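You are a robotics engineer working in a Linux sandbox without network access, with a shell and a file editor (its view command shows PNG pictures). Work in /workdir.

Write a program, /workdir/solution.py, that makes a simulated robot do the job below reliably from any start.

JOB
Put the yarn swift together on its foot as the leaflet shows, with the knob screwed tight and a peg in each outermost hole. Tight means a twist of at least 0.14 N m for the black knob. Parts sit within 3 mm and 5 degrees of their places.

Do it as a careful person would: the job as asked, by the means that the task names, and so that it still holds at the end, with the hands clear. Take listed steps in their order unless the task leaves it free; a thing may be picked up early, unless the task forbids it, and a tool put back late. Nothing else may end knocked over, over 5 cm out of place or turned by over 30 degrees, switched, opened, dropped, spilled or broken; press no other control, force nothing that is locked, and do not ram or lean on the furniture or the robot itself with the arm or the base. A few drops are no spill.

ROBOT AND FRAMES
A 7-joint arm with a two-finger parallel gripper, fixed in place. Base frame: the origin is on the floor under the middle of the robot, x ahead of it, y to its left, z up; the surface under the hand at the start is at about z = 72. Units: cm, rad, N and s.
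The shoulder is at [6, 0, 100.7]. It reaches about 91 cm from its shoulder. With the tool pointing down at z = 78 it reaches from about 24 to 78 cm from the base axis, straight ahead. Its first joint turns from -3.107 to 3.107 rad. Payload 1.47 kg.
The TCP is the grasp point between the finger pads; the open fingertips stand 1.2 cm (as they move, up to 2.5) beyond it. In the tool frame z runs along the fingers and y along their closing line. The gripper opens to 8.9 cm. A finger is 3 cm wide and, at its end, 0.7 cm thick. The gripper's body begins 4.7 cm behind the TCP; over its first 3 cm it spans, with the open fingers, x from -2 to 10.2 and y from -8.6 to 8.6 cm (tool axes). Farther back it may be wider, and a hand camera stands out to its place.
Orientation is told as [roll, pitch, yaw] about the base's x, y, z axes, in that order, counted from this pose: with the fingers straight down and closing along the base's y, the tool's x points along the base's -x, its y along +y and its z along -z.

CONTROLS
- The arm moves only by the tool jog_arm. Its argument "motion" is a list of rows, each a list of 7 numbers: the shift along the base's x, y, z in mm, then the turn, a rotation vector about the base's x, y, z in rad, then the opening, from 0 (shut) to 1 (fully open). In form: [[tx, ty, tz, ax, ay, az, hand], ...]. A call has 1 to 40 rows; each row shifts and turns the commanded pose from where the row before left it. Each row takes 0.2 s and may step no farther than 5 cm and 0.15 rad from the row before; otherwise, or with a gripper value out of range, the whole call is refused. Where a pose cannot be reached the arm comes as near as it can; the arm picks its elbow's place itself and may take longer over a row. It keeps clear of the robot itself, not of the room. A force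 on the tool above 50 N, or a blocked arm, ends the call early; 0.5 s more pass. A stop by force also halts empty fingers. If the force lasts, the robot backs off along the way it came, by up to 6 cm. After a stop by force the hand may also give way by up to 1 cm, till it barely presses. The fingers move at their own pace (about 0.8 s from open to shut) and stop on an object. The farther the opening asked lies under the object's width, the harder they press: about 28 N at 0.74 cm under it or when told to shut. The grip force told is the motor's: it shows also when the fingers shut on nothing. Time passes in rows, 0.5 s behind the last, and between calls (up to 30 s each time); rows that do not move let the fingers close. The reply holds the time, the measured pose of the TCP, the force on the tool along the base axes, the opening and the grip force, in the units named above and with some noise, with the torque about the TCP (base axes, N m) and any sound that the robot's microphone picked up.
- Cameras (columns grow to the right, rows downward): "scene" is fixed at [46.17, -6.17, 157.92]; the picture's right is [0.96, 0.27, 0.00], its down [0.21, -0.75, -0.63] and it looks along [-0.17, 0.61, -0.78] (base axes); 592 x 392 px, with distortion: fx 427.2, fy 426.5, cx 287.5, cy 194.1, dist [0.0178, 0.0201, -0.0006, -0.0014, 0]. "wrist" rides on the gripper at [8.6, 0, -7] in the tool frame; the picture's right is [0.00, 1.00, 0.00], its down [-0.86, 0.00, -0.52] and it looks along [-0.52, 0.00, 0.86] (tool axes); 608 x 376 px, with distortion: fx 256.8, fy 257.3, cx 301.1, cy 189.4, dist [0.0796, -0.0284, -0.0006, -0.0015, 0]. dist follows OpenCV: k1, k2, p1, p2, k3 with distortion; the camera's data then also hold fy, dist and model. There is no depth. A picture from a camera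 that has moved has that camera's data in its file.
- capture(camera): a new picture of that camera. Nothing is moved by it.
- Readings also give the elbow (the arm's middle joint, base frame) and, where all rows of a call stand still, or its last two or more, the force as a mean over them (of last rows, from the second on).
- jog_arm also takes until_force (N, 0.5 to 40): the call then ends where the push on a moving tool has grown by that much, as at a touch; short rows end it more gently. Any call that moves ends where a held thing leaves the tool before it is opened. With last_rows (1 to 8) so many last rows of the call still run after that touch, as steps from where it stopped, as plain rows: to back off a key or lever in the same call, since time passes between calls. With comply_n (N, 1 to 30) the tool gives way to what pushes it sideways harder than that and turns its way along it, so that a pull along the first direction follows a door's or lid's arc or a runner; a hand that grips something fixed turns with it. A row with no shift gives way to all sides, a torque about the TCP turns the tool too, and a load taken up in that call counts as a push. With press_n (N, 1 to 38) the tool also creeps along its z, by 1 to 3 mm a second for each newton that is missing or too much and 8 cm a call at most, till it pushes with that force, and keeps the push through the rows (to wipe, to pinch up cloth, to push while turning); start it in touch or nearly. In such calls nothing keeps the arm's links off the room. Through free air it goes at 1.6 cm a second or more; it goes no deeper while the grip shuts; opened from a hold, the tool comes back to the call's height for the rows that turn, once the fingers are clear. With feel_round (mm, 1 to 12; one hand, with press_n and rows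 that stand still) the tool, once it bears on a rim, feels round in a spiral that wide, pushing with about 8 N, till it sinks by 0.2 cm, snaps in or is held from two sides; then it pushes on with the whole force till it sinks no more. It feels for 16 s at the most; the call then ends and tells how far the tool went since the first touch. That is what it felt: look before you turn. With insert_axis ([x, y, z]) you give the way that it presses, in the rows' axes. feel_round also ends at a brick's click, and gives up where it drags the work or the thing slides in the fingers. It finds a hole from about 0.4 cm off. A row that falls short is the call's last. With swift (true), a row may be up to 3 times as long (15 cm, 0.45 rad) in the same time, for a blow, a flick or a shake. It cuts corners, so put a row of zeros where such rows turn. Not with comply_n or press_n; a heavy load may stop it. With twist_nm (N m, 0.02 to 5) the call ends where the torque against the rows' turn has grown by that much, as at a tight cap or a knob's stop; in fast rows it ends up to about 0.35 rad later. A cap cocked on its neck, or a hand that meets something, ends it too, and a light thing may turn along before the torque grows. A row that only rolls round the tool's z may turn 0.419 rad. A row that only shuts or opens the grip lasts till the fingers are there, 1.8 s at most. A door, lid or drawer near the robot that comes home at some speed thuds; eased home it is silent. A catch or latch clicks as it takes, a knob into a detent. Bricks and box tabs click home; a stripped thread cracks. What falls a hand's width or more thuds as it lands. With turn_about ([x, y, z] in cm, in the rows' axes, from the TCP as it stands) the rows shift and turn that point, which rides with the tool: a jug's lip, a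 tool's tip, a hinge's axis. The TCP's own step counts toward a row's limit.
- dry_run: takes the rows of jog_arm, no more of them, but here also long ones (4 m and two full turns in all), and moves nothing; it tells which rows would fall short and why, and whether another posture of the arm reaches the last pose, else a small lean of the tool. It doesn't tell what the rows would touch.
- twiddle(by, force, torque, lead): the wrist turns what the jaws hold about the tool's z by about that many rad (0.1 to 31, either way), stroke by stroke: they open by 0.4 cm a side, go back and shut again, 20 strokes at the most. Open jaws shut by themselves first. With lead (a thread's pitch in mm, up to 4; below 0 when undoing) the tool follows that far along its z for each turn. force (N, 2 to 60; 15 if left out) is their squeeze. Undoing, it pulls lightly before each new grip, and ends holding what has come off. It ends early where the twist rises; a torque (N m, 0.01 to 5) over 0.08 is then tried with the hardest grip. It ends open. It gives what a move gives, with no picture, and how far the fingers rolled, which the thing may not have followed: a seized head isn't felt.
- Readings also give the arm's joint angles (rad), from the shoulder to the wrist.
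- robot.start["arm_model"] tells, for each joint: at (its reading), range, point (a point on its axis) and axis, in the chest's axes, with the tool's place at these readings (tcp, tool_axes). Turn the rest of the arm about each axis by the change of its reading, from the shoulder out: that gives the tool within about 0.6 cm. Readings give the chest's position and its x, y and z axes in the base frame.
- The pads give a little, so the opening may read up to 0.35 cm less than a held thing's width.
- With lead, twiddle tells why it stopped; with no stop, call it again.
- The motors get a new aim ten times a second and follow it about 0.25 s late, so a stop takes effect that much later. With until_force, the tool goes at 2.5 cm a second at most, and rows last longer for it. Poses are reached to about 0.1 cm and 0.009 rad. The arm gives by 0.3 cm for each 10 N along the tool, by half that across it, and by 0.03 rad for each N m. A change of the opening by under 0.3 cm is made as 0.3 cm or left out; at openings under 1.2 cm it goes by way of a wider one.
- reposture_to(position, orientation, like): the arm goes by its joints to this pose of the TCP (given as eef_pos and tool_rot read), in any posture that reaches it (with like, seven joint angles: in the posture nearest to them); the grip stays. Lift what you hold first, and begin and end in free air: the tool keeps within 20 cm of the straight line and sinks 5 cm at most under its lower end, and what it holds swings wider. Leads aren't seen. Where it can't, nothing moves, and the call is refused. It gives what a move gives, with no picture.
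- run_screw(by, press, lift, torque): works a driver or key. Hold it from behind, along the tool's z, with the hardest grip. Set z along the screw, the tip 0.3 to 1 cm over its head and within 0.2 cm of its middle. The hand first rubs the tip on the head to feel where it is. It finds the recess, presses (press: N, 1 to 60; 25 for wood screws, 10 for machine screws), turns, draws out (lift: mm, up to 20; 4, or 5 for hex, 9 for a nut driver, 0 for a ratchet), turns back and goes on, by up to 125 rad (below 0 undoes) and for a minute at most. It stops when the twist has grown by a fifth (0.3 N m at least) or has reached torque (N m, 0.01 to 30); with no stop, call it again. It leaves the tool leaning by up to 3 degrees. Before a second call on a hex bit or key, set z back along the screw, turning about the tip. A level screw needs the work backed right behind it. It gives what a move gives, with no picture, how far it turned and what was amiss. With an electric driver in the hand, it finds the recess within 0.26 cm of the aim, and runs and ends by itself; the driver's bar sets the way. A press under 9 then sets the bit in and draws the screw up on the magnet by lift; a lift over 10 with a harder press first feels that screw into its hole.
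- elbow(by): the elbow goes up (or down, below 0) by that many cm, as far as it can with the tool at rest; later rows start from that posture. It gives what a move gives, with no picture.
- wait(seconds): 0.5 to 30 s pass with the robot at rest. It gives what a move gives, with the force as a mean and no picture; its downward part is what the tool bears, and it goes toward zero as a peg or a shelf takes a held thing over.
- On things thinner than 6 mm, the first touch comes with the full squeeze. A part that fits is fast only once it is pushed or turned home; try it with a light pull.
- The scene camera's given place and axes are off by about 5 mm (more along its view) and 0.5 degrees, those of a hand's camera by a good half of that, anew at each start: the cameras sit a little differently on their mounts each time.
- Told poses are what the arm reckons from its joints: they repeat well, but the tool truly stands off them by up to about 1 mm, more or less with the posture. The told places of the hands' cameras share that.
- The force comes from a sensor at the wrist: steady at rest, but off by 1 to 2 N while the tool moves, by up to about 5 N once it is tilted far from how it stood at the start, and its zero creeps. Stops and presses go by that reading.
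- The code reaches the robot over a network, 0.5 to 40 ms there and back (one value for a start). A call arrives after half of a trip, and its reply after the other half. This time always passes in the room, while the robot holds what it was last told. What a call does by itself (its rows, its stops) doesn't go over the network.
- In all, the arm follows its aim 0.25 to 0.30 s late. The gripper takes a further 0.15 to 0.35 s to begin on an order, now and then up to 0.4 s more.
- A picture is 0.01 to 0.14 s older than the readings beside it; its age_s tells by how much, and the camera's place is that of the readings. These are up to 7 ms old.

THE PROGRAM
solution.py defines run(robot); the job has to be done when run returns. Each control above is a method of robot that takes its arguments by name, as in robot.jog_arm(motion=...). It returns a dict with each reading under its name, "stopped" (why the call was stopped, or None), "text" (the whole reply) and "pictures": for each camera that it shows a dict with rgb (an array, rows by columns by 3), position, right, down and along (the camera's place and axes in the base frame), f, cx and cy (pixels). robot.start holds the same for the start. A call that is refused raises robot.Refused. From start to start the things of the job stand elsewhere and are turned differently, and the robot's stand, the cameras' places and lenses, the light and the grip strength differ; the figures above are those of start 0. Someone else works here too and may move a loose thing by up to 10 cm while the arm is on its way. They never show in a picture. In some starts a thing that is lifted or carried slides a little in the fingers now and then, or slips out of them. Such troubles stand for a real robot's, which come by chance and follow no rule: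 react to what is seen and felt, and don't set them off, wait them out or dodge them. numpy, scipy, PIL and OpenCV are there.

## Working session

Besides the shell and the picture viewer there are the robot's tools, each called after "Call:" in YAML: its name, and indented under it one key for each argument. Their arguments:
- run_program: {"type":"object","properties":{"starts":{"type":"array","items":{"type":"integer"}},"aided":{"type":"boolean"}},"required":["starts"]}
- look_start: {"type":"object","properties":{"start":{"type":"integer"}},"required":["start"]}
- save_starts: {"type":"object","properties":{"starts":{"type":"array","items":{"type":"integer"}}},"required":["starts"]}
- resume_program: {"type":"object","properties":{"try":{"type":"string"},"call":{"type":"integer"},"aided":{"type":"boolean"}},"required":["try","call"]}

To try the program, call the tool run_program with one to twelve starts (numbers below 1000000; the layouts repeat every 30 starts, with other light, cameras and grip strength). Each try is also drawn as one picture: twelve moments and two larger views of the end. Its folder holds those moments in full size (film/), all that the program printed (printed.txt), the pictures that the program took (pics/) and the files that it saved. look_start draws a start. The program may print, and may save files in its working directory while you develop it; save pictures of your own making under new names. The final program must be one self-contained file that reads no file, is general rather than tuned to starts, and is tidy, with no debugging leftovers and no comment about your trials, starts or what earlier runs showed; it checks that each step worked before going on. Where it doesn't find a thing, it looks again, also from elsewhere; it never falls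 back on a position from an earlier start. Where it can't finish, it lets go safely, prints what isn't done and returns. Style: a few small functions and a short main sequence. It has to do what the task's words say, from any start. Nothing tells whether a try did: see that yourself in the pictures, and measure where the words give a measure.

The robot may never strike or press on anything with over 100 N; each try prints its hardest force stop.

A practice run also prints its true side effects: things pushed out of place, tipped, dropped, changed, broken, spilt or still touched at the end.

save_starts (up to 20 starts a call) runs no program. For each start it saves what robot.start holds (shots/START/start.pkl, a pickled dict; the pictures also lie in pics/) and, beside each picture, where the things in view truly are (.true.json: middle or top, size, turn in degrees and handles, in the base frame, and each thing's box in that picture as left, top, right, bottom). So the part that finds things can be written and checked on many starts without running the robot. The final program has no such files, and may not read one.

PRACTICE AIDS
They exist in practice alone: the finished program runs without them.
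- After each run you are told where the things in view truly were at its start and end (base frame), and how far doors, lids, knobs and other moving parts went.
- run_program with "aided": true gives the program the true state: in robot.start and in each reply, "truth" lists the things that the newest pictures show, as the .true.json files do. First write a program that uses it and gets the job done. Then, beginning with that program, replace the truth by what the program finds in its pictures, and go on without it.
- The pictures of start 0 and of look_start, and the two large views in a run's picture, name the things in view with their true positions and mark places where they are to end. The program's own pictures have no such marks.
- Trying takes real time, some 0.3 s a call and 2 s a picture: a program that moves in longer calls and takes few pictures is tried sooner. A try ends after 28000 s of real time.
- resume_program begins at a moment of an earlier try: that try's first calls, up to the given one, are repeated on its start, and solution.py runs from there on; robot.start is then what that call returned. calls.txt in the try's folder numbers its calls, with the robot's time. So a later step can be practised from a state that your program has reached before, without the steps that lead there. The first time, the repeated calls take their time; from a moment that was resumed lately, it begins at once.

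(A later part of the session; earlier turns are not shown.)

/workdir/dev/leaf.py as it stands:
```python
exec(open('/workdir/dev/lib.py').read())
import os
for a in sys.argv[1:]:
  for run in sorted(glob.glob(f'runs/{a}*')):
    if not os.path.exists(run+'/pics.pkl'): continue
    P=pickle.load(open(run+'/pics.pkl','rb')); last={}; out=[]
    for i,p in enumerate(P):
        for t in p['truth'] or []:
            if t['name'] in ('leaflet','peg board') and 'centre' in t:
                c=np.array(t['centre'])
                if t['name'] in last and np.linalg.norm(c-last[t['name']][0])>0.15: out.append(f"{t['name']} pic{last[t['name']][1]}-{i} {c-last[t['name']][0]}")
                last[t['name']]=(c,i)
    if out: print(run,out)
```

```bash
cd /workdir && cat src/g_steps.py
```

```text
# ------------------------------------------------------------------ taking and fitting parts

IN_HAND = {"washer": [0.3, 0.3, 0.3, 0, 0, 0], "knob": [0.3, 0.3, 0.1, 0, 0, 0], "peg": [0.1, 0.05, 0.2, 0.05, 0.05, 0],
           **dict.fromkeys(ARMS, [0.5, 0.05, 0.4, 0, 0.07, 0.005])}
PEG_AS_GRIPPED = [0.08, 0.06, 0.02, 0.03, 0.03, 0]
# Heights above its seat: where a part meets its mate, and under which it has passed every edge.
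ENTRY = {"washer": 3.5, "dark": 3.0, "pale": 2.1, "knob": 1.1, "peg": TENON}
CLEAR = {"washer": 0.8, "dark": 0.6, "pale": 0.5}
PEG_STAGES = (0.55, 0.85, 1.25)
# Offsets to try, with x toward the camera.
SEARCH = [np.zeros(3)] * 2 + [radius * heading(a) for radius, count in ((0.08, 2), (0.16, 6), (0.32, 12))
                              for a in np.linspace(0, 2 * np.pi, count, endpoint=False)]


def approach(hand, bench, part, seats=None):
    """Measure a loose part from both sides and check it from just above. Returns the grip and that last picture."""
    grip = best_grip(bench, part, seats)[1]
    if grip is None:
        raise Trouble(f"no room to take the {part.kind}")
    views = [look_from(hand, bench, grip.raised(10).nudged([0, side, 0, 0, 0, 0])) for side in (-7, 7)]
    part.pose, share = measure_loose(part.kind, part.pose, views, 0.6)
    grip = best_grip(bench, part, seats)[1]
    if share < 0.4 or grip is None:
        raise Trouble(f"the {part.kind} is not where it was")
    hand.opening = HOLD[part.kind][2]
    travel(hand, bench, grip.raised(4.5))
    view = hand.look()
    if measure(part.kind, part.pose, [view], 0.1 * np.array(ON_TABLE[part.kind]), 0.3)[1] < 0.35:
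        raise Trouble(f"the {part.kind} has moved")
    return grip, view


def pick(hand, bench, part, seats=None):
    """Take a loose part and lift it off."""
    if hand.lower(approach(hand, bench, part, seats)[0], force=5.0, step=0.3):
        raise Trouble(f"the fingers met something at the {part.kind}")
    hand.open_to(0.0)
    if abs(hand.width - WIDTH[part.kind]) > 0.35:
        hand.open_to(HOLD[part.kind][2])
        raise Trouble(f"the fingers missed the {part.kind}")
    bench.loose.remove(part)
    hand.load = in_fingers(hand.pose, part)
    hand.as_gripped, hand.taken_from = hand.load.pose, hand.held
    hand.move(hand.pose.raised(3.0), step=1.0)


def upper_side(view, arm):
    """Where the face that belongs on top points, of an arm on its side. The dark arm's notch is in that face."""
    upper_edge = np.array([[[x, ARM_WIDTH / 2, z] for x in np.arange(-3.0, 3.1, 0.4)] for z in (0.45, 1.35)])
    colours = view.read(view.rgb, view.project(arm.pose.place(upper_edge)))
    wood = np.median(colours[:, [0, 1, 2, -3, -2, -1]], axis=1, keepdims=True)
    cut = np.linalg.norm(colours[:, 6:10] - wood, axis=2).mean(1)
    return arm.pose.axes[:, 2] * (1 if (cut[1] > cut[0]) == (arm.kind == "dark") else -1)


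def tip_over(hand, bench, arm):
    """Lay flat an arm that has fallen on its side: roll it over its lower edge, so far that it topples."""
    away = -upper_side(approach(hand, bench, arm)[1], arm)
    edge = flat(at_height(arm.pose.place(ARM_HEIGHT / 2 * UP) + ARM_HEIGHT / 2 * away, TABLE), bearing(away))
    grips = [tool([-ARM_HEIGHT / 2, along, 1.6 + fingertip(ARM_HEIGHT)], side * np.pi / 2)
             for along in (-5, 5, -10, 10, -14, 14) for side in (-1, 1)]
    ways = [[edge.nudged([0, 0, 0.2 * roll, 0, roll, 0]) @ grip for roll in np.linspace(0, 0.8, 5)] for grip in grips]
    way = best_way(bench, hand.opening, bench.obstacles(but=arm), ways)
    travel(hand, bench, way[0].raised(3.0))
    if hand.lower(way[0]):
        raise Trouble(f"the fingers met something at the {arm.kind}")
    hand.open_to(0.0)
    if abs(hand.width - ARM_HEIGHT) < 0.35:
        hand.follow(way, 0.3, until_force=8.0)
    hand.open_to(hand.width + 0.9)
    hand.move(hand.pose.nudged([0, 0, -3.0, 0, 0, 0]), step=0.3)


def sight_load(hand, view):
    """Measure how the part sits in the fingers, where it may have slid."""
    kind = hand.load.kind
    fits = [measure(kind, guess, [view], IN_HAND[kind], 0.7) for guess in (hand.pose @ hand.as_gripped, hand.held)]
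    pose, share = max(fits, key=lambda fit: round(fit[1], 1))
    if share > 0.3:
        hand.load.pose = hand.pose.inverse() @ pose


def held_peg(hand, view):
    """Where the peg in the fingers is: as it was gripped, as it was last seen, or else slid far up."""
    gripped, views = hand.pose @ hand.as_gripped, [view.whole()]
    fits = [measure("peg", gripped, views, IN_HAND["peg"], 0.7)]
    if fits[0][1] < 0.8:
        fits.append(measure("peg", hand.held, views, IN_HAND["peg"], 0.4))
        for x, up in product((-1, 0, 1), range(1, 6)):
            pose, share = measure("peg", gripped.nudged([x, 0, up, 0, 0, 0]), views, IN_HAND["peg"], 0.7)
            fits.append((pose, share - 0.15))
    return max(fits, key=lambda fit: fit[1])[0]


def sight_seat(hand, bench, seat):
    """Hold the load over its seat and measure both in one picture. Returns the seat's place in the room."""
    travel(hand, bench, (bench.cross @ seat @ hand.load.pose.inverse()).raised(HOVER[hand.load.kind]))
    view = hand.look()
    sight_load(hand, view)
    sight_cross(bench, [view])
    return bench.cross @ seat


def check_peg(hand, view):
    """A peg that has slid in the fingers cannot be aimed, for the camera does not tell how low it hangs."""
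    seen = hand.pose.inverse() @ held_peg(hand, view)
    if np.linalg.norm(seen.at - hand.as_gripped.at) > 0.28:
        hand.load.pose = seen
        raise Trouble("the peg has slid in the fingers")


def look_down_hole(hand, bench, seat):
    """A picture from where the held peg hangs over its seat, but does not cover the hole."""
    hover = (seat @ hand.load.pose.inverse()).raised(HOVER["peg"])
    travel(hand, bench, Pose(hover.at - 1.2 * heading(tool_angles(hover)[0]), hover.axes))
    return hand.look()


def centred_on_hole(view, seat):
    hole = centre_hole(view, seat.at + TENON * UP, np.eye(3))
    return Pose(hole - TENON * UP, seat.axes) if apart(hole, seat.at) < 0.5 else seat


def sight_hole(hand, bench, seat):
    """As sight_seat, for a peg. Its arm is measured alone, as the two have play. The aim is a shade outward, which helps it in."""
    view = look_down_hole(hand, bench, bench.cross @ seat)
    check_peg(hand, view)
    pose, share = measure("peg", hand.pose @ hand.as_gripped, [view.whole()], PEG_AS_GRIPPED, 0.4)
    if share > 0.3:
        seen = hand.pose.inverse() @ pose
        hand.load.pose = Pose(seen.at + (hand.as_gripped.at - seen.at) * [0.5, 0, 0.5], seen.axes)
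    to_arm = flat(0 * UP, bearing(seat.at))
    arm, share = measure("pale", bench.cross @ to_arm, [view], [0.1, 0.1, 0, 0, 0, 0.2])
    if share > 0.4:
        bench.cross = arm @ to_arm.inverse()
    hole = centred_on_hole(view, bench.cross @ seat)
    return Pose(hole.at + 0.02 * heading(bearing(hole.at - bench.cross.at)), hole.axes)


def let_go(hand):
    """Slacken the grip first, so that the load settles between the pads and does not bounce."""
    opening = HOLD[hand.load.kind][2]
    hand.open_to(hand.width - 0.1)
    hand.open_to(opening)


def sink(hand, goal):
    """Lower the load until it is at goal or gets no farther. Returns how high above goal it stays."""
    height = hand.held.at[2] - goal.at[2]
    for _ in range(4):
        before, touched = height, hand.lower(hand.pose.raised(-height), force=3.0)
        height = hand.held.at[2] - goal.at[2]
        if not touched or not 0.15 < height < before - 0.15:
            break
    return height


def slip_on(hand, goal):
    """Slide the washer or an arm down the spindle, which has a step in it."""
    kind = hand.load.kind
    for _ in range(3):
        height = sink(hand, goal)
        if not CLEAR[kind] < height < ENTRY[kind] - 0.5:
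            return height < CLEAR[kind]
        hand.feel_round(1.5)
    return False


def set_on_thread(hand, goal):
    """Lower the knob over the spindle's tip. Caught on top of that, it stays 4 mm higher."""
    highest = KNOB_ON_THREAD + 0.2 - goal.at[2]
    if sink(hand, goal) > highest:
        hand.feel_round(3.0)
    return sink(hand, goal) < highest and hand.is_held()


def guide_in(hand, goal, hub):
    """Lower a peg in stages, watching the arm under it. That yields to the least push, and tosses pegs out if it springs back."""
    arm, level = flat(hub, bearing(goal.at - hub)), hand.look_past_peg()
    check_peg(hand, level)
    for depth in PEG_STAGES:
        hand.lower(hand.pose.raised(CROSS_TOP - depth - hand.held.at[2]), force=2.5, step=0.08)
        sag = sag_between(level, hand.look_past_peg(), arm)
        if sag > 0.2 and depth < PEG_STAGES[-1]:
            return False
    if sag > 0.25:
        hand.move(hand.pose.raised(sag), step=0.05)
    return True


def insert(hand, bench, seats):
    """Carry the load to the best of its seats and lower it in, trying round about if it misses."""
    kind, seat = hand.load.kind, best_seat(bench, hand.load, seats)[1]
    for offset in SEARCH[:3] if kind == "knob" else SEARCH:
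        goal = (sight_hole if kind == "peg" else sight_seat)(hand, bench, seat)
        goal.at += flat(0 * UP, tool_angles(hand.pose)[0]).place(offset)
        hand.bring(goal.raised(ENTRY[kind] + 0.4))
        lower_in = {"knob": set_on_thread, "peg": partial(guide_in, hub=bench.cross.at)}.get(kind, slip_on)
        if lower_in(hand, goal):
            let_go(hand)
            return
        hand.move(hand.pose.raised(goal.at[2] + ENTRY[kind] + 0.6 - hand.held.at[2]), step=0.1)
    raise Trouble(f"the {kind} does not find its seat")


def tighten(hand, bench):
    """Screw the knob down from straight above until the twist rises."""
    knob = Part("knob", flat(at_height(bench.cross.at, KNOB_ON_THREAD)))
    grip = grip_at(knob, tool_angles(hand.pose)[0], 0.0)
    hand.move(grip, step=0.5)
    hand.move(grip)
    for _ in range(5):
        hand.order("twiddle", by=15.0, force=15.0, torque=TIGHT, lead=1.25)
        hand.opening = HOLD["knob"][2]
        if hand.width < WIDTH["knob"] - 0.7:
            raise Trouble("the knob is not on the spindle")
        if "torque asked" in (hand.reading["stopped"] or ""):
            return
    raise Stuck("the knob does not come tight")


def is_filled(bench, hole):
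    return any(apart(hole, peg.pose.at) < 1 for peg in of_kind(bench.fitted, "peg"))


def next_hole(bench):
    """An empty outermost hole: opposite a lone peg, so that the cross stays level, and the one by the block last."""
    holes = PLACES["peg"]
    last = np.argmin(apart(bench.cross.place(holes), np.mean(bench.sockets, axis=0)))
    filled = [is_filled(bench, hole) for hole in holes]
    empty = [k for k in (last + np.array([1, 3, 2, 0])) % 4 if not filled[k]]
    return holes[max(empty, key=lambda k: filled[(k + 2) % 4])]


def fit(hand, bench, kind):
    """Take a part of a kind and set it in; or else make one ready to be taken."""
    ready = [part for part in of_kind(bench.loose, kind) if not part.pose.is_fallen]
    hemmed_in = [peg for peg in of_kind(bench.loose, kind) if ready and is_hemmed_in(bench, peg)]
    if hemmed_in:
        return rake_out(hand, bench, hemmed_in[0], max(ready, key=lambda part: best_grip(bench, part)[0]))
    first = ready[0] if ready else max(of_kind(bench.loose, kind), key=lambda part: best_grip(bench, part)[0])
    if (kind == "knob" or kind == "peg" and not ready) and uncover(hand, bench, first):
        return
    if not ready:
        return (stand_up if kind == "peg" else tip_over)(hand, bench, first)
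    seats = seats_at(kind, next_hole(bench) if kind == "peg" else PLACES[kind][0])
    pick(hand, bench, max(ready, key=lambda part: best_grip(bench, part, seats)[0]), seats)
    insert(hand, bench, seats)
    if kind == "knob":
        tighten(hand, bench)


def cross_merit(bench, angle, wanted):
    """How well a cross at this angle keeps clear of the pegs and the loose arms and lets the hand get at a wanted part."""
    both = [Part(kind, seats_at(kind, 0 * UP)[0]) for kind in ARMS]
    trial = replace(bench, cross=flat(bench.cross.at, angle), fitted=both + of_kind(bench.fitted, "knob", "peg"),
                    loose=of_kind(bench.loose, "peg", "knob"))
    arms = np.vstack([arm.bulk(trial.cross) for arm in both])
    to_pegs = min([gaps(arms, peg.bulk())[0].min() for peg in upright(bench.loose)], default=9.0)
    to_pale = min([gaps(both[0].bulk(trial.cross), arm.bulk())[0].min() for arm in of_kind(bench.loose, "pale")], default=9.0)
    farthest = apart(trial.cross.place(hole_points("cross")), SHOULDER).max()
    to_wanted = min(best_grip(trial, wanted)[0] / 0.7, gaps(arms, wanted.bulk())[0].min() / 2) if wanted else 1.0
    return min(to_pegs / 3, to_pale / 1.5, to_wanted, 1.0) + 0.01 * to_pegs - 0.02 * (farthest - apart(bench.foot.at, SHOULDER) - 12)


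def best_cross(bench, knob):
    return max((cross_merit(bench, angle, knob), angle) for angle in np.radians(np.arange(0, 180, 7.5)))


def swing_cross(hand, bench, angle):
    """Turn the cross, which spins freely, with an arm between the open fingers."""
    hand.opening = HOLD["pale"][2]
    play = np.sign(angle - bench.cross.angle) * (hand.opening - ARM_WIDTH) / 2 / HOLES[-2]
    angles, obstacles = np.linspace(bench.cross.angle, angle + play, 8), replace(bench, fitted=[]).obstacles()
    bare = [bearing(hole) for hole in PLACES["peg"] if not is_filled(bench, hole)]
    ways = [[tool(bench.cross.at + HOLES[-2] * heading(a + arm) + (0.5 + fingertip(hand.opening)) * UP, a + arm + flip) for a in angles]
            for arm in bare for flip in (0, np.pi)]
    way = best_way(bench, hand.opening, obstacles, ways)
    travel(hand, bench, way[0].raised(3.0))
    if hand.lower(way[0]) or hand.follow(way, 0.3, until_force=5.0):
        raise Trouble("the cross does not turn")
    bench.cross = flat(bench.cross.at, angle)


def uncover(hand, bench, part):
    """Swing the cross if it keeps the hand from a part, but past no standing peg. Returns whether it was swung."""
    now = bench.cross.angle
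    angles = [now]
    if cross_merit(bench, now, part) < 0.5:
        for side in (-1, 1):
            angles += takewhile(lambda angle: cross_merit(bench, angle, None) > 0.4, now + side * np.radians(np.arange(10, 91, 5)))
    best = max(angles, key=lambda angle: cross_merit(bench, angle, part) - 0.1 * abs(angle - now) - 0.2 * (angle != now))
    if best != now:
        swing_cross(hand, bench, best)
    return best != now


def free_spot(bench, size, distances):
    """The middle of a patch of bare table of this radius, at one of the distances from the foot, between the cross's arms."""
    spots = [at_height(bench.cross.place(distance * heading(angle)), TABLE) for distance in distances
             for angle in np.radians([a + b for a in (45, 135, 225, 315) for b in (-12, 0, 12)])]
    disc = np.array([size * share * heading(angle) for share in (0.33, 0.67, 1.0) for angle in SPINS[::3]])

    def merit(spot):
        table, seen = np.sum([view.sample(["table"], spot + disc) for view in bench.views], axis=0)
        room = gaps(Part("knob", flat(spot)).bulk(), bench.obstacles())[0].min()
        to_leaflet = -bench.leaflet.local(spot)[0] - size
        return 10 * table.sum() / max(seen.sum(), 1) + 0.3 * min(room, to_leaflet - 1.5, size + 0.5) - 0.02 * apart(spot, SHOULDER)

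    return max(spots, key=merit)


def put_in_block(hand, bench, socket):
    for _ in range(3):
        view = look_down_hole(hand, bench, socket)
        hand.load.pose = hand.pose.inverse() @ held_peg(hand, view)
        hole = centred_on_hole(view, socket)
        hand.bring(hole.raised(TENON + 0.8))
        if sink(hand, hole) > 0.5:
            hand.feel_round(3.0)
        if hand.held.at[2] < hole.at[2] + 0.5:
            return


def put_down(hand, bench, spot):
    """Set the load down at a pose."""
    if hand.load.kind == "peg" and not spot.is_fallen:
        put_in_block(hand, bench, spot)
    else:
        travel(hand, bench, (spot @ hand.load.pose.inverse()).raised(3.0))
        sink(hand, spot)
    let_go(hand)


def stand_up(hand, bench, peg):
    """Put a fallen peg back into the block. If the grip is unfit for that, lay it where there is more room."""
    pick(hand, bench, peg)
    grip, spot = hand.load.pose.inverse(), free_spot(bench, 8.0, range(22, 29, 2))
    as_it_lay = flat(at_height(peg.pose.place(PEG_LENGTH / 2 * UP), TABLE)).inverse() @ hand.taken_from
    stood = [Part("peg", flat(socket, spin)) for socket in bench.sockets for spin in SPINS]
    laid = [Part("peg", flat(spot, spin) @ as_it_lay) for spin in SPINS]
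    standing = [[peg.pose @ grip, peg.pose.raised(HOVER["peg"]) @ grip] for peg in stood if not bench.covers(peg)]
    lying = [[peg.pose @ grip, grip_at(peg, *slant)] for peg in laid if not bench.covers(peg) for slant in slants(peg)]
    put_down(hand, bench, best_way(bench, HOLD["peg"][2], bench.obstacles(), standing, lying)[0] @ hand.load.pose)


def is_hemmed_in(bench, peg):
    """Whether a peg lies so near the foot that the hand has no room for it, however the cross stands."""
    return peg.pose.is_fallen and max(apart(peg.pose.place([0 * UP, PEG_LENGTH * UP]), bench.foot.at)) < 15.0


def rake_out(hand, bench, peg, rake):
    """Roll a fallen peg away from the foot with the tip of another."""
    away = np.cross(UP, peg.pose.axes[:, 2])
    away *= np.sign(away @ (peg.pose.at - bench.foot.at))
    behind = [at_height(point - 1.5 * away, TABLE + 0.3) for point in peg.pose.place(np.outer((5.0, 0.6, PEG_HEAD), UP))]
    start = max(behind, key=lambda tip: min(apart(tip, bench.foot.at), 6.9) + 0.01 * cross_merit(bench, bench.cross.angle, Part("peg", flat(tip))))
    if uncover(hand, bench, Part("peg", flat(start))):
        return
    pick(hand, bench, rake)
    stroke = 15.0 - (start - bench.foot.at) @ away
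    ways = [[flat(start + length * away, spin) @ hand.load.pose.inverse() for length in (0, stroke, stroke - 2)] for spin in SPINS]
    way = best_way(bench, HOLD["peg"][2], replace(bench, fitted=of_kind(bench.fitted, "knob", "peg")).obstacles(), ways)
    travel(hand, bench, way[0].raised(8.0))
    if not hand.lower(way[0], force=2.5):
        hand.follow(way, 0.3, until_force=3.0)


def move_aside(hand, bench, part):
    pick(hand, bench, part)
    put_down(hand, bench, Pose(free_spot(bench, 4.5, range(11, 20, 2)), hand.held.axes))


def free_hand(hand, bench):
    """Put back what the hand still holds, or else lower it until it bears on something; then draw the hand up."""
    with suppress(Trouble):
        if hand.load:
            put_down(hand, bench, hand.taken_from)
    with suppress(Trouble):
        if hand.load:
            sink(hand, flat(at_height(hand.held.at, TABLE)))
            let_go(hand)
    hand.follow([hand.pose.raised(4.0)], step=1.0)


def attempt(step, hand, bench, what):
    """Run a step, and leave the hand empty and clear whatever comes of it."""
    try:
        step(hand, bench, what)
    except Trouble as trouble:
        print(f"{trouble}; looking again")
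    finally:
        free_hand(hand, bench)


def lay_out_cross(hand, bench):
    """Choose how the cross is to stand; move the knob aside if it would be in the way."""
    best_merit, best_angle = best_cross(bench, None)
    for _ in range(3):
        knob = of_kind(bench.loose, "knob")[0]
        merit, angle = best_cross(bench, knob)
        if merit > min(0.8, best_merit - 0.1):
            break
        bench.cross = flat(bench.cross.at, best_angle)
        attempt(move_aside, hand, bench, knob)
        survey(hand, bench)
    bench.cross = flat(bench.cross.at, angle)


def fit_all(hand, bench, kind):
    """Fit the parts of a kind until the pictures show them seated."""
    for _ in range(4 * KIT[kind] + 4):
        attempt(fit, hand, bench, kind)
        survey(hand, bench, kind)
        if len(of_kind(bench.fitted, kind)) == KIT[kind]:
            return
    raise Stuck(f"the {kind} does not go into its place")


def run(robot):
    hand, to_fit = Hand(robot), list(KIT)
    try:
        bench = get_bearings(hand)
        survey(hand, bench)
        for kind in KIT:
            if kind == "dark":
                lay_out_cross(hand, bench)
            fit_all(hand, bench, kind)
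            to_fit.remove(kind)
        print("The swift is put together.")
    except (Stuck, Trouble) as cause:
        print(f"Not done: {', '.join(to_fit)} ({cause})")
```

```bash
cd /workdir && awk 'length>120 {print FILENAME":"FNR": "length}' src/*.py; cat dev/ed2.py; cat dev/hook.py; cat tmp/wraps.py; cat dev/sum.sh dev/q.sh
```

```text
src/b_view.py:235: 132
src/c_find.py:57: 131
src/c_find.py:69: 122
src/d_plan.py:45: 123
src/d_plan.py:134: 141
src/d_plan.py:141: 128
src/d_plan.py:159: 123
src/d_plan.py:183: 137
src/d_plan.py:199: 125
src/d_plan.py:208: 133
src/e_hand.py:60: 126
src/f_survey.py:13: 127
src/f_survey.py:23: 125
src/f_survey.py:24: 124
src/f_survey.py:31: 131
src/f_survey.py:36: 123
src/f_survey.py:42: 123
src/g_steps.py:127: 131
src/g_steps.py:180: 130
src/g_steps.py:256: 123
src/g_steps.py:262: 126
src/g_steps.py:265: 133
src/g_steps.py:278: 136
src/g_steps.py:293: 131
src/g_steps.py:294: 121
src/g_steps.py:301: 126
src/g_steps.py:310: 131
src/g_steps.py:358: 121
src/g_steps.py:359: 147
src/g_steps.py:364: 131
def edit(p, pairs):
    s=open(p).read()
    for a,b in pairs:
        if isinstance(a,tuple):
            i=s.index(a[0]); j=s.index(a[1],i); s=s[:i]+b+s[j:]
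        else:
            assert s.count(a)==1,(p,a,s.count(a)); s=s.replace(a,b)
    open(p,'w').write(s)


# ---- practice only: logging
import pickle as _pk, time as _tm, traceback as _tb
Pose.tilt = property(lambda s: np.arccos(np.clip(s.axes[2, 2], -1, 1)))
_LOG = open('log.txt', 'w'); _PICS = []; _S = {'truth': {}, 'n': 0}
np.set_printoptions(suppress=True, linewidth=220, precision=2)
def _log(*a): print(*a, file=_LOG, flush=True)
class _Rec:
    def __init__(s, r): s.r = r; s.start = r.start; s.Refused = r.Refused; s.last = r.start
    def __getattr__(s, name):
        def call(**k):
            r = getattr(s.r, name)(**k); _S['n'] += 1
            if name == 'capture':
                p = r['pictures'][k['camera']]; h = _S.get('hand')
                _PICS.append(dict(pic={**p, 'rgb': cv2.imencode('.png', p['rgb'])[1]}, reading={a: b for a, b in s.last.items() if a not in ('pictures', 'text')}, truth=r.get('truth'), n=_S['n'], mount=h.mount.copy(),
                                  load=None if h.load is None else (h.load.kind, h.load.pose.at.copy(), h.load.pose.axes.copy())))
                _S['truth'] = r.get('truth') or []
                _log(f"  [{_S['n']}] pic {len(_PICS) - 1}", s.last['eef_pos'], s.last['tool_rot'])
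            else:
                s.last = r; extra = [l for l in r['text'].split('\n') if l.startswith('heard')]
                if r['stopped'] or extra or name != 'jog_arm' or k.get('until_force') or k.get('press_n'):
                    _log(f"  [{_S['n']}] {name} t={r['clock']}", r['eef_pos'], 'F', r['contact_force'], 'w', r['gripper_width'], (r['stopped'] or '').replace('the force on the tool changed by as much as was asked', 'TOUCH').split('; the commanded')[0][:110], extra or '', r.get('fingers rolled', ''), r.get('the tool went since the first touch', ''))
            return r
        return call
_NAME = {'washer': 'brass washer', 'knob': 'black knob', 'dark': 'dark swift arm', 'pale': 'pale swift arm', 'peg': 'swift peg', 'cross': 'dark swift arm'}
_MID = {'washer': .25, 'knob': 1.0, 'dark': .9, 'pale': .9, 'peg': 5.0, 'cross': .9}
def _vs(kind, pose):
    T = [t for t in _S['truth'] if t['name'] == _NAME.get(kind) and 'yaw' in t]
    if not T: return ''
    c = pose.place([0, 0, _MID[kind]]); t = min(T, key=lambda t: np.linalg.norm(c - t['centre']))
    a = '' if kind in SHAPE else f" dyaw {np.degrees(wrapped(pose.angle - np.radians(t['yaw'] + 90), np.pi)):.1f}"
    return f"| err {c - t['centre']}{a} truetilt {t['tilt']}"
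def _wrap(name, show):
    f = globals()[name]
    def g(*a, **k):
        if show is None: _log(name, *[x for x in a if isinstance(x, str)], *[x.kind for x in a if isinstance(x, Part)])
        r = f(*a, **k)
        if show and not (name == 'measure' and _S.get('quiet')): _log('   ', name, show(r, *a, **k))
        return r
    globals()[name] = g
_wrap('measure', lambda r, kind, pose, views, *a: f"{kind} {r[0].at} ang {np.degrees(r[0].angle):.1f} tilt {np.degrees(r[0].tilt):.1f} moved {r[0].at - pose.at} share {r[1]:.2f} views {len(views)} {_vs(kind, r[0])}")
_wrap('calibrate', lambda r, *a: r)
_wrap('best_cross', lambda r, *a: np.round(r, 2))
_wrap('find_cross', lambda r, *a: np.degrees(r))
_wrap('is_seated', lambda r, b, p: f'{r} {p.kind}')
for _n in ('survey', 'tip_over', 'stand_up', 'pick', 'insert', 'tighten', 'put_down'): _wrap(_n, None)
_sight = sight
def sight(kind, *a):
    _S['quiet'] = True; r = _sight(kind, *a); _S['quiet'] = False
    _log('    sight', kind, *[f"{p.pose.at} {_vs(kind, p.pose)[5:].split('truetilt')[0]};" for p in r]); return r
_init = Hand.__init__
def _hinit(s, r): _init(s, r); _S['hand'] = s
Hand.__init__ = _hinit
_lg = let_go
def let_go(hand): _log('    let_go', hand.load.kind, hand.held.at, 'F', hand.reading['contact_force']); _lg(hand)
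_di = guide_in
def guide_in(hand, goal, hub):
    look = hand.look_past_peg
    def spy():
        v = look(); T = [t for t in _S['truth'] if 'yaw' in t]
        _log('      peg at', hand.held.at - goal.at, 'face', round(np.degrees(wrapped(tool_angles(hand.pose)[0] - bearing(goal.at - hub)))), 'arms', [t['foot_top_z'] for t in T if 'arm' in t['name']], 'pegs', [(t['centre'][2], t['tilt']) for t in T if t['name'] == 'swift peg' and t['centre'][2] != 77.5]); return v
    hand.look_past_peg = spy; r = _di(hand, goal, hub); del hand.look_past_peg; _log('    drop_in', r); return r
_wrap('sag_between', lambda r, *a: f'{r:.2f}')
_wrap('centred_on_hole', lambda r, view, seat: f'{r.at} shift {r.at - seat.at} {r is seat}')
_wrap('sight_hole', lambda r, hand, bench, seat: f"{r.at} shift {r.at - (bench.cross @ seat).at}")
_wrap('sight_seat', lambda r, hand, bench, seat: f"{r.at} shift {r.at - (bench.cross @ seat).at}")
_fa = fit_all
def fit_all(hand, bench, kind): _pk.dump((hand.mount, _dump(bench)), open(f"state_{kind}.pkl", 'wb')); _log('STATE', kind, _S['n']); _fa(hand, bench, kind)
def _dump(b): d = lambda p: (p.at, p.axes); return d(b.foot), d(b.cross), d(b.leaflet), [(p.kind, d(p.pose)) for p in b.loose], [(p.kind, d(p.pose)) for p in b.fitted]
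def _load(robot, path):
    hand = Hand(robot); hand.mount, s = _pk.load(open(path, 'rb'))
    b = Bench(*[Pose(*x) for x in s[:3]], *[[Part(k, Pose(*x)) for k, x in l if k != 'block'] for l in s[3:]]); b.sockets = [p.pose.at for p in upright(b.loose)]
    return hand, b
_run = run; _print = print
def print(*a, **k):
    _print(*a, **k)
    if 'file' not in k: _log('PRINT', *a)
def run(robot):
    t0 = _tm.time()
    try: _run(_Rec(robot))
    except Exception: _log(_tb.format_exc()); raise
    finally:
        _pk.dump(_PICS, open('pics.pkl', 'wb')); _log('real', round(_tm.time() - t0), 'cpu', round(_tm.process_time()), 'calls', _S['n'], 'pics', len(_PICS))
_wrap('swing_cross', lambda r, hand, bench, angle: np.degrees(angle))

_wrap('best_way', lambda r, *a: (r[0].at, tool_angles(r[0])))
_ap = approach
def approach(hand, bench, part, seats=None):
    r = _ap(hand, bench, part, seats)
    if part.pose.is_fallen: _log('    grip', np.round(rating(bench, r[0], 2.8, bench.obstacles(but=part)), 2), 'lean', np.round(tool_angles(r[0])[1], 1), 'h', np.round(part.pose.local(r[0].at)[2], 1))
    return r
#!/bin/bash
cd /workdir; date; python dev/pegs.py $1 | sed 's/ 0.0 0.0(/(/g; s/ 0.0(/(/g; s/The swift is put togethe/DONE/; s/([-0-9.]*)([-0-9.]*) OK//g; s/the peg has slid in the /slid/g'; python dev/leaf.py $1
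for r in runs/$1_*; do echo -n "${r##*start}:$(sed -n '/STATE washer/,/STATE peg/p' $r/log.txt | grep '^pick\|sight_seat\|sank\|swing_cross\|put_down' | sed 's/^pick \(.\).*/ \1/; s/.*sight_seat.*/./; s/.*sank.*/f/; s/.*swing_cross.*/ SWING/; s/put_down/P/' | tr -d '\n') | "; done; echo
#!/bin/bash
grep 'PRINT\|^stand_up\|^rake\|swing_cross\|thud\|drop_in False\|sight peg\|TOUCH\|Error\|DROPPED' /workdir/runs/$1/log.txt | sed 's/stopped in row [0-9]*: //; s/  */ /g; s/jog_arm //; s/\] \[[^]]*\] ;/]/g' | uniq | cut -c1-110 | tail -${2:-40}
```

```bash
cd /workdir && grep -n "DROPPED" runs/090_start271/log.txt runs/090_start272/log.txt; dev/q.sh 090_start271 14; dev/q.sh 090_start272 14; cat tmp/resume_peg.py; cat tmp/drop2.py
```

```text
runs/090_start271/log.txt:319:DROPPED 259
runs/090_start272/log.txt:150:DROPPED 139
 sight peg [57.68 49.81 73. ]
PRINT there is no room for the hand; looking again
 sight peg [57.69 49.8 73. ]
PRINT there is no room for the hand; looking again
 sight peg [57.68 49.81 73.04]
PRINT there is no room for the hand; looking again
 sight peg [57.67 49.8 73.01]
PRINT there is no room for the hand; looking again
 sight peg [57.66 49.79 73. ]
PRINT there is no room for the hand; looking again
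 sight peg [57.68 49.79 73. ]
PRINT there is no room for the hand; looking again
 sight peg [57.68 49.78 73.01]
PRINT Not done: peg (the peg does not go into its place)
 sight peg [57.11 41.02 72.5 ] [36.69 54.05 72.92] [62.53 40.44 72.5 ] [60.11 43.37 72.5 ]
rake_out peg peg
PRINT there is no room for the hand; looking again
 sight peg [57.02 41.1 72.5 ] [36.68 54.07 72.96] [62.44 40.58 72.5 ] [60.01 43.48 72.5 ]
rake_out peg peg
PRINT there is no room for the hand; looking again
 sight peg [57.02 41.05 72.5 ] [36.71 54.04 72.92] [62.43 40.57 72.5 ] [60.01 43.47 72.5 ]
rake_out peg peg
PRINT there is no room for the hand; looking again
 sight peg [36.72 54.06 72.91] [57.07 41.06 72.5 ] [59.99 43.51 72.5 ] [62.42 40.61 72.5 ]
rake_out peg peg
PRINT there is no room for the hand; looking again
 sight peg [36.71 54.05 72.93] [57.05 41.09 72.5 ] [62.39 40.61 72.5 ] [59.97 43.51 72.5 ]
PRINT Not done: peg (the peg does not go into its place)
def _run(robot):
    hand, bench = _load(robot, '/workdir/tmp/st.pkl')
    survey(hand, bench, 'peg')
    try: fit_all(hand, bench, 'peg')
    except Stuck as s: print(s)
_ins = insert
def insert(hand, bench, seats):
    if hand.load.kind == 'peg':
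        rng = _S.setdefault('rng', np.random.default_rng(int(abs(hand.mount[0]) * 1e6)))
        _S.setdefault('k', rng.integers(1, 5)); _S['pegs'] = _S.get('pegs', 0) + 1
        if _S['pegs'] == _S['k']:
            goal = (bench.cross @ best_seat(bench, hand.load, seats)[1] @ hand.load.pose.inverse()).raised(4)
            way = heading(bearing(goal.at - hand.pose.at)); back = rng.uniform(2.0, 8.0)
            travel(hand, bench, Pose(goal.at - back * way + 0.5 * UP, goal.axes))
            hand.opening, hand.load = 2.8, None
            hand.follow([Pose(hand.pose.at + 3 * way, hand.pose.axes)], 0.6); _log('DROPPED', _S['n']); hand.order('wait', seconds=2.0); raise Trouble('let go on purpose')
    _ins(hand, bench, seats)
_wrap('rake_out', None)
```

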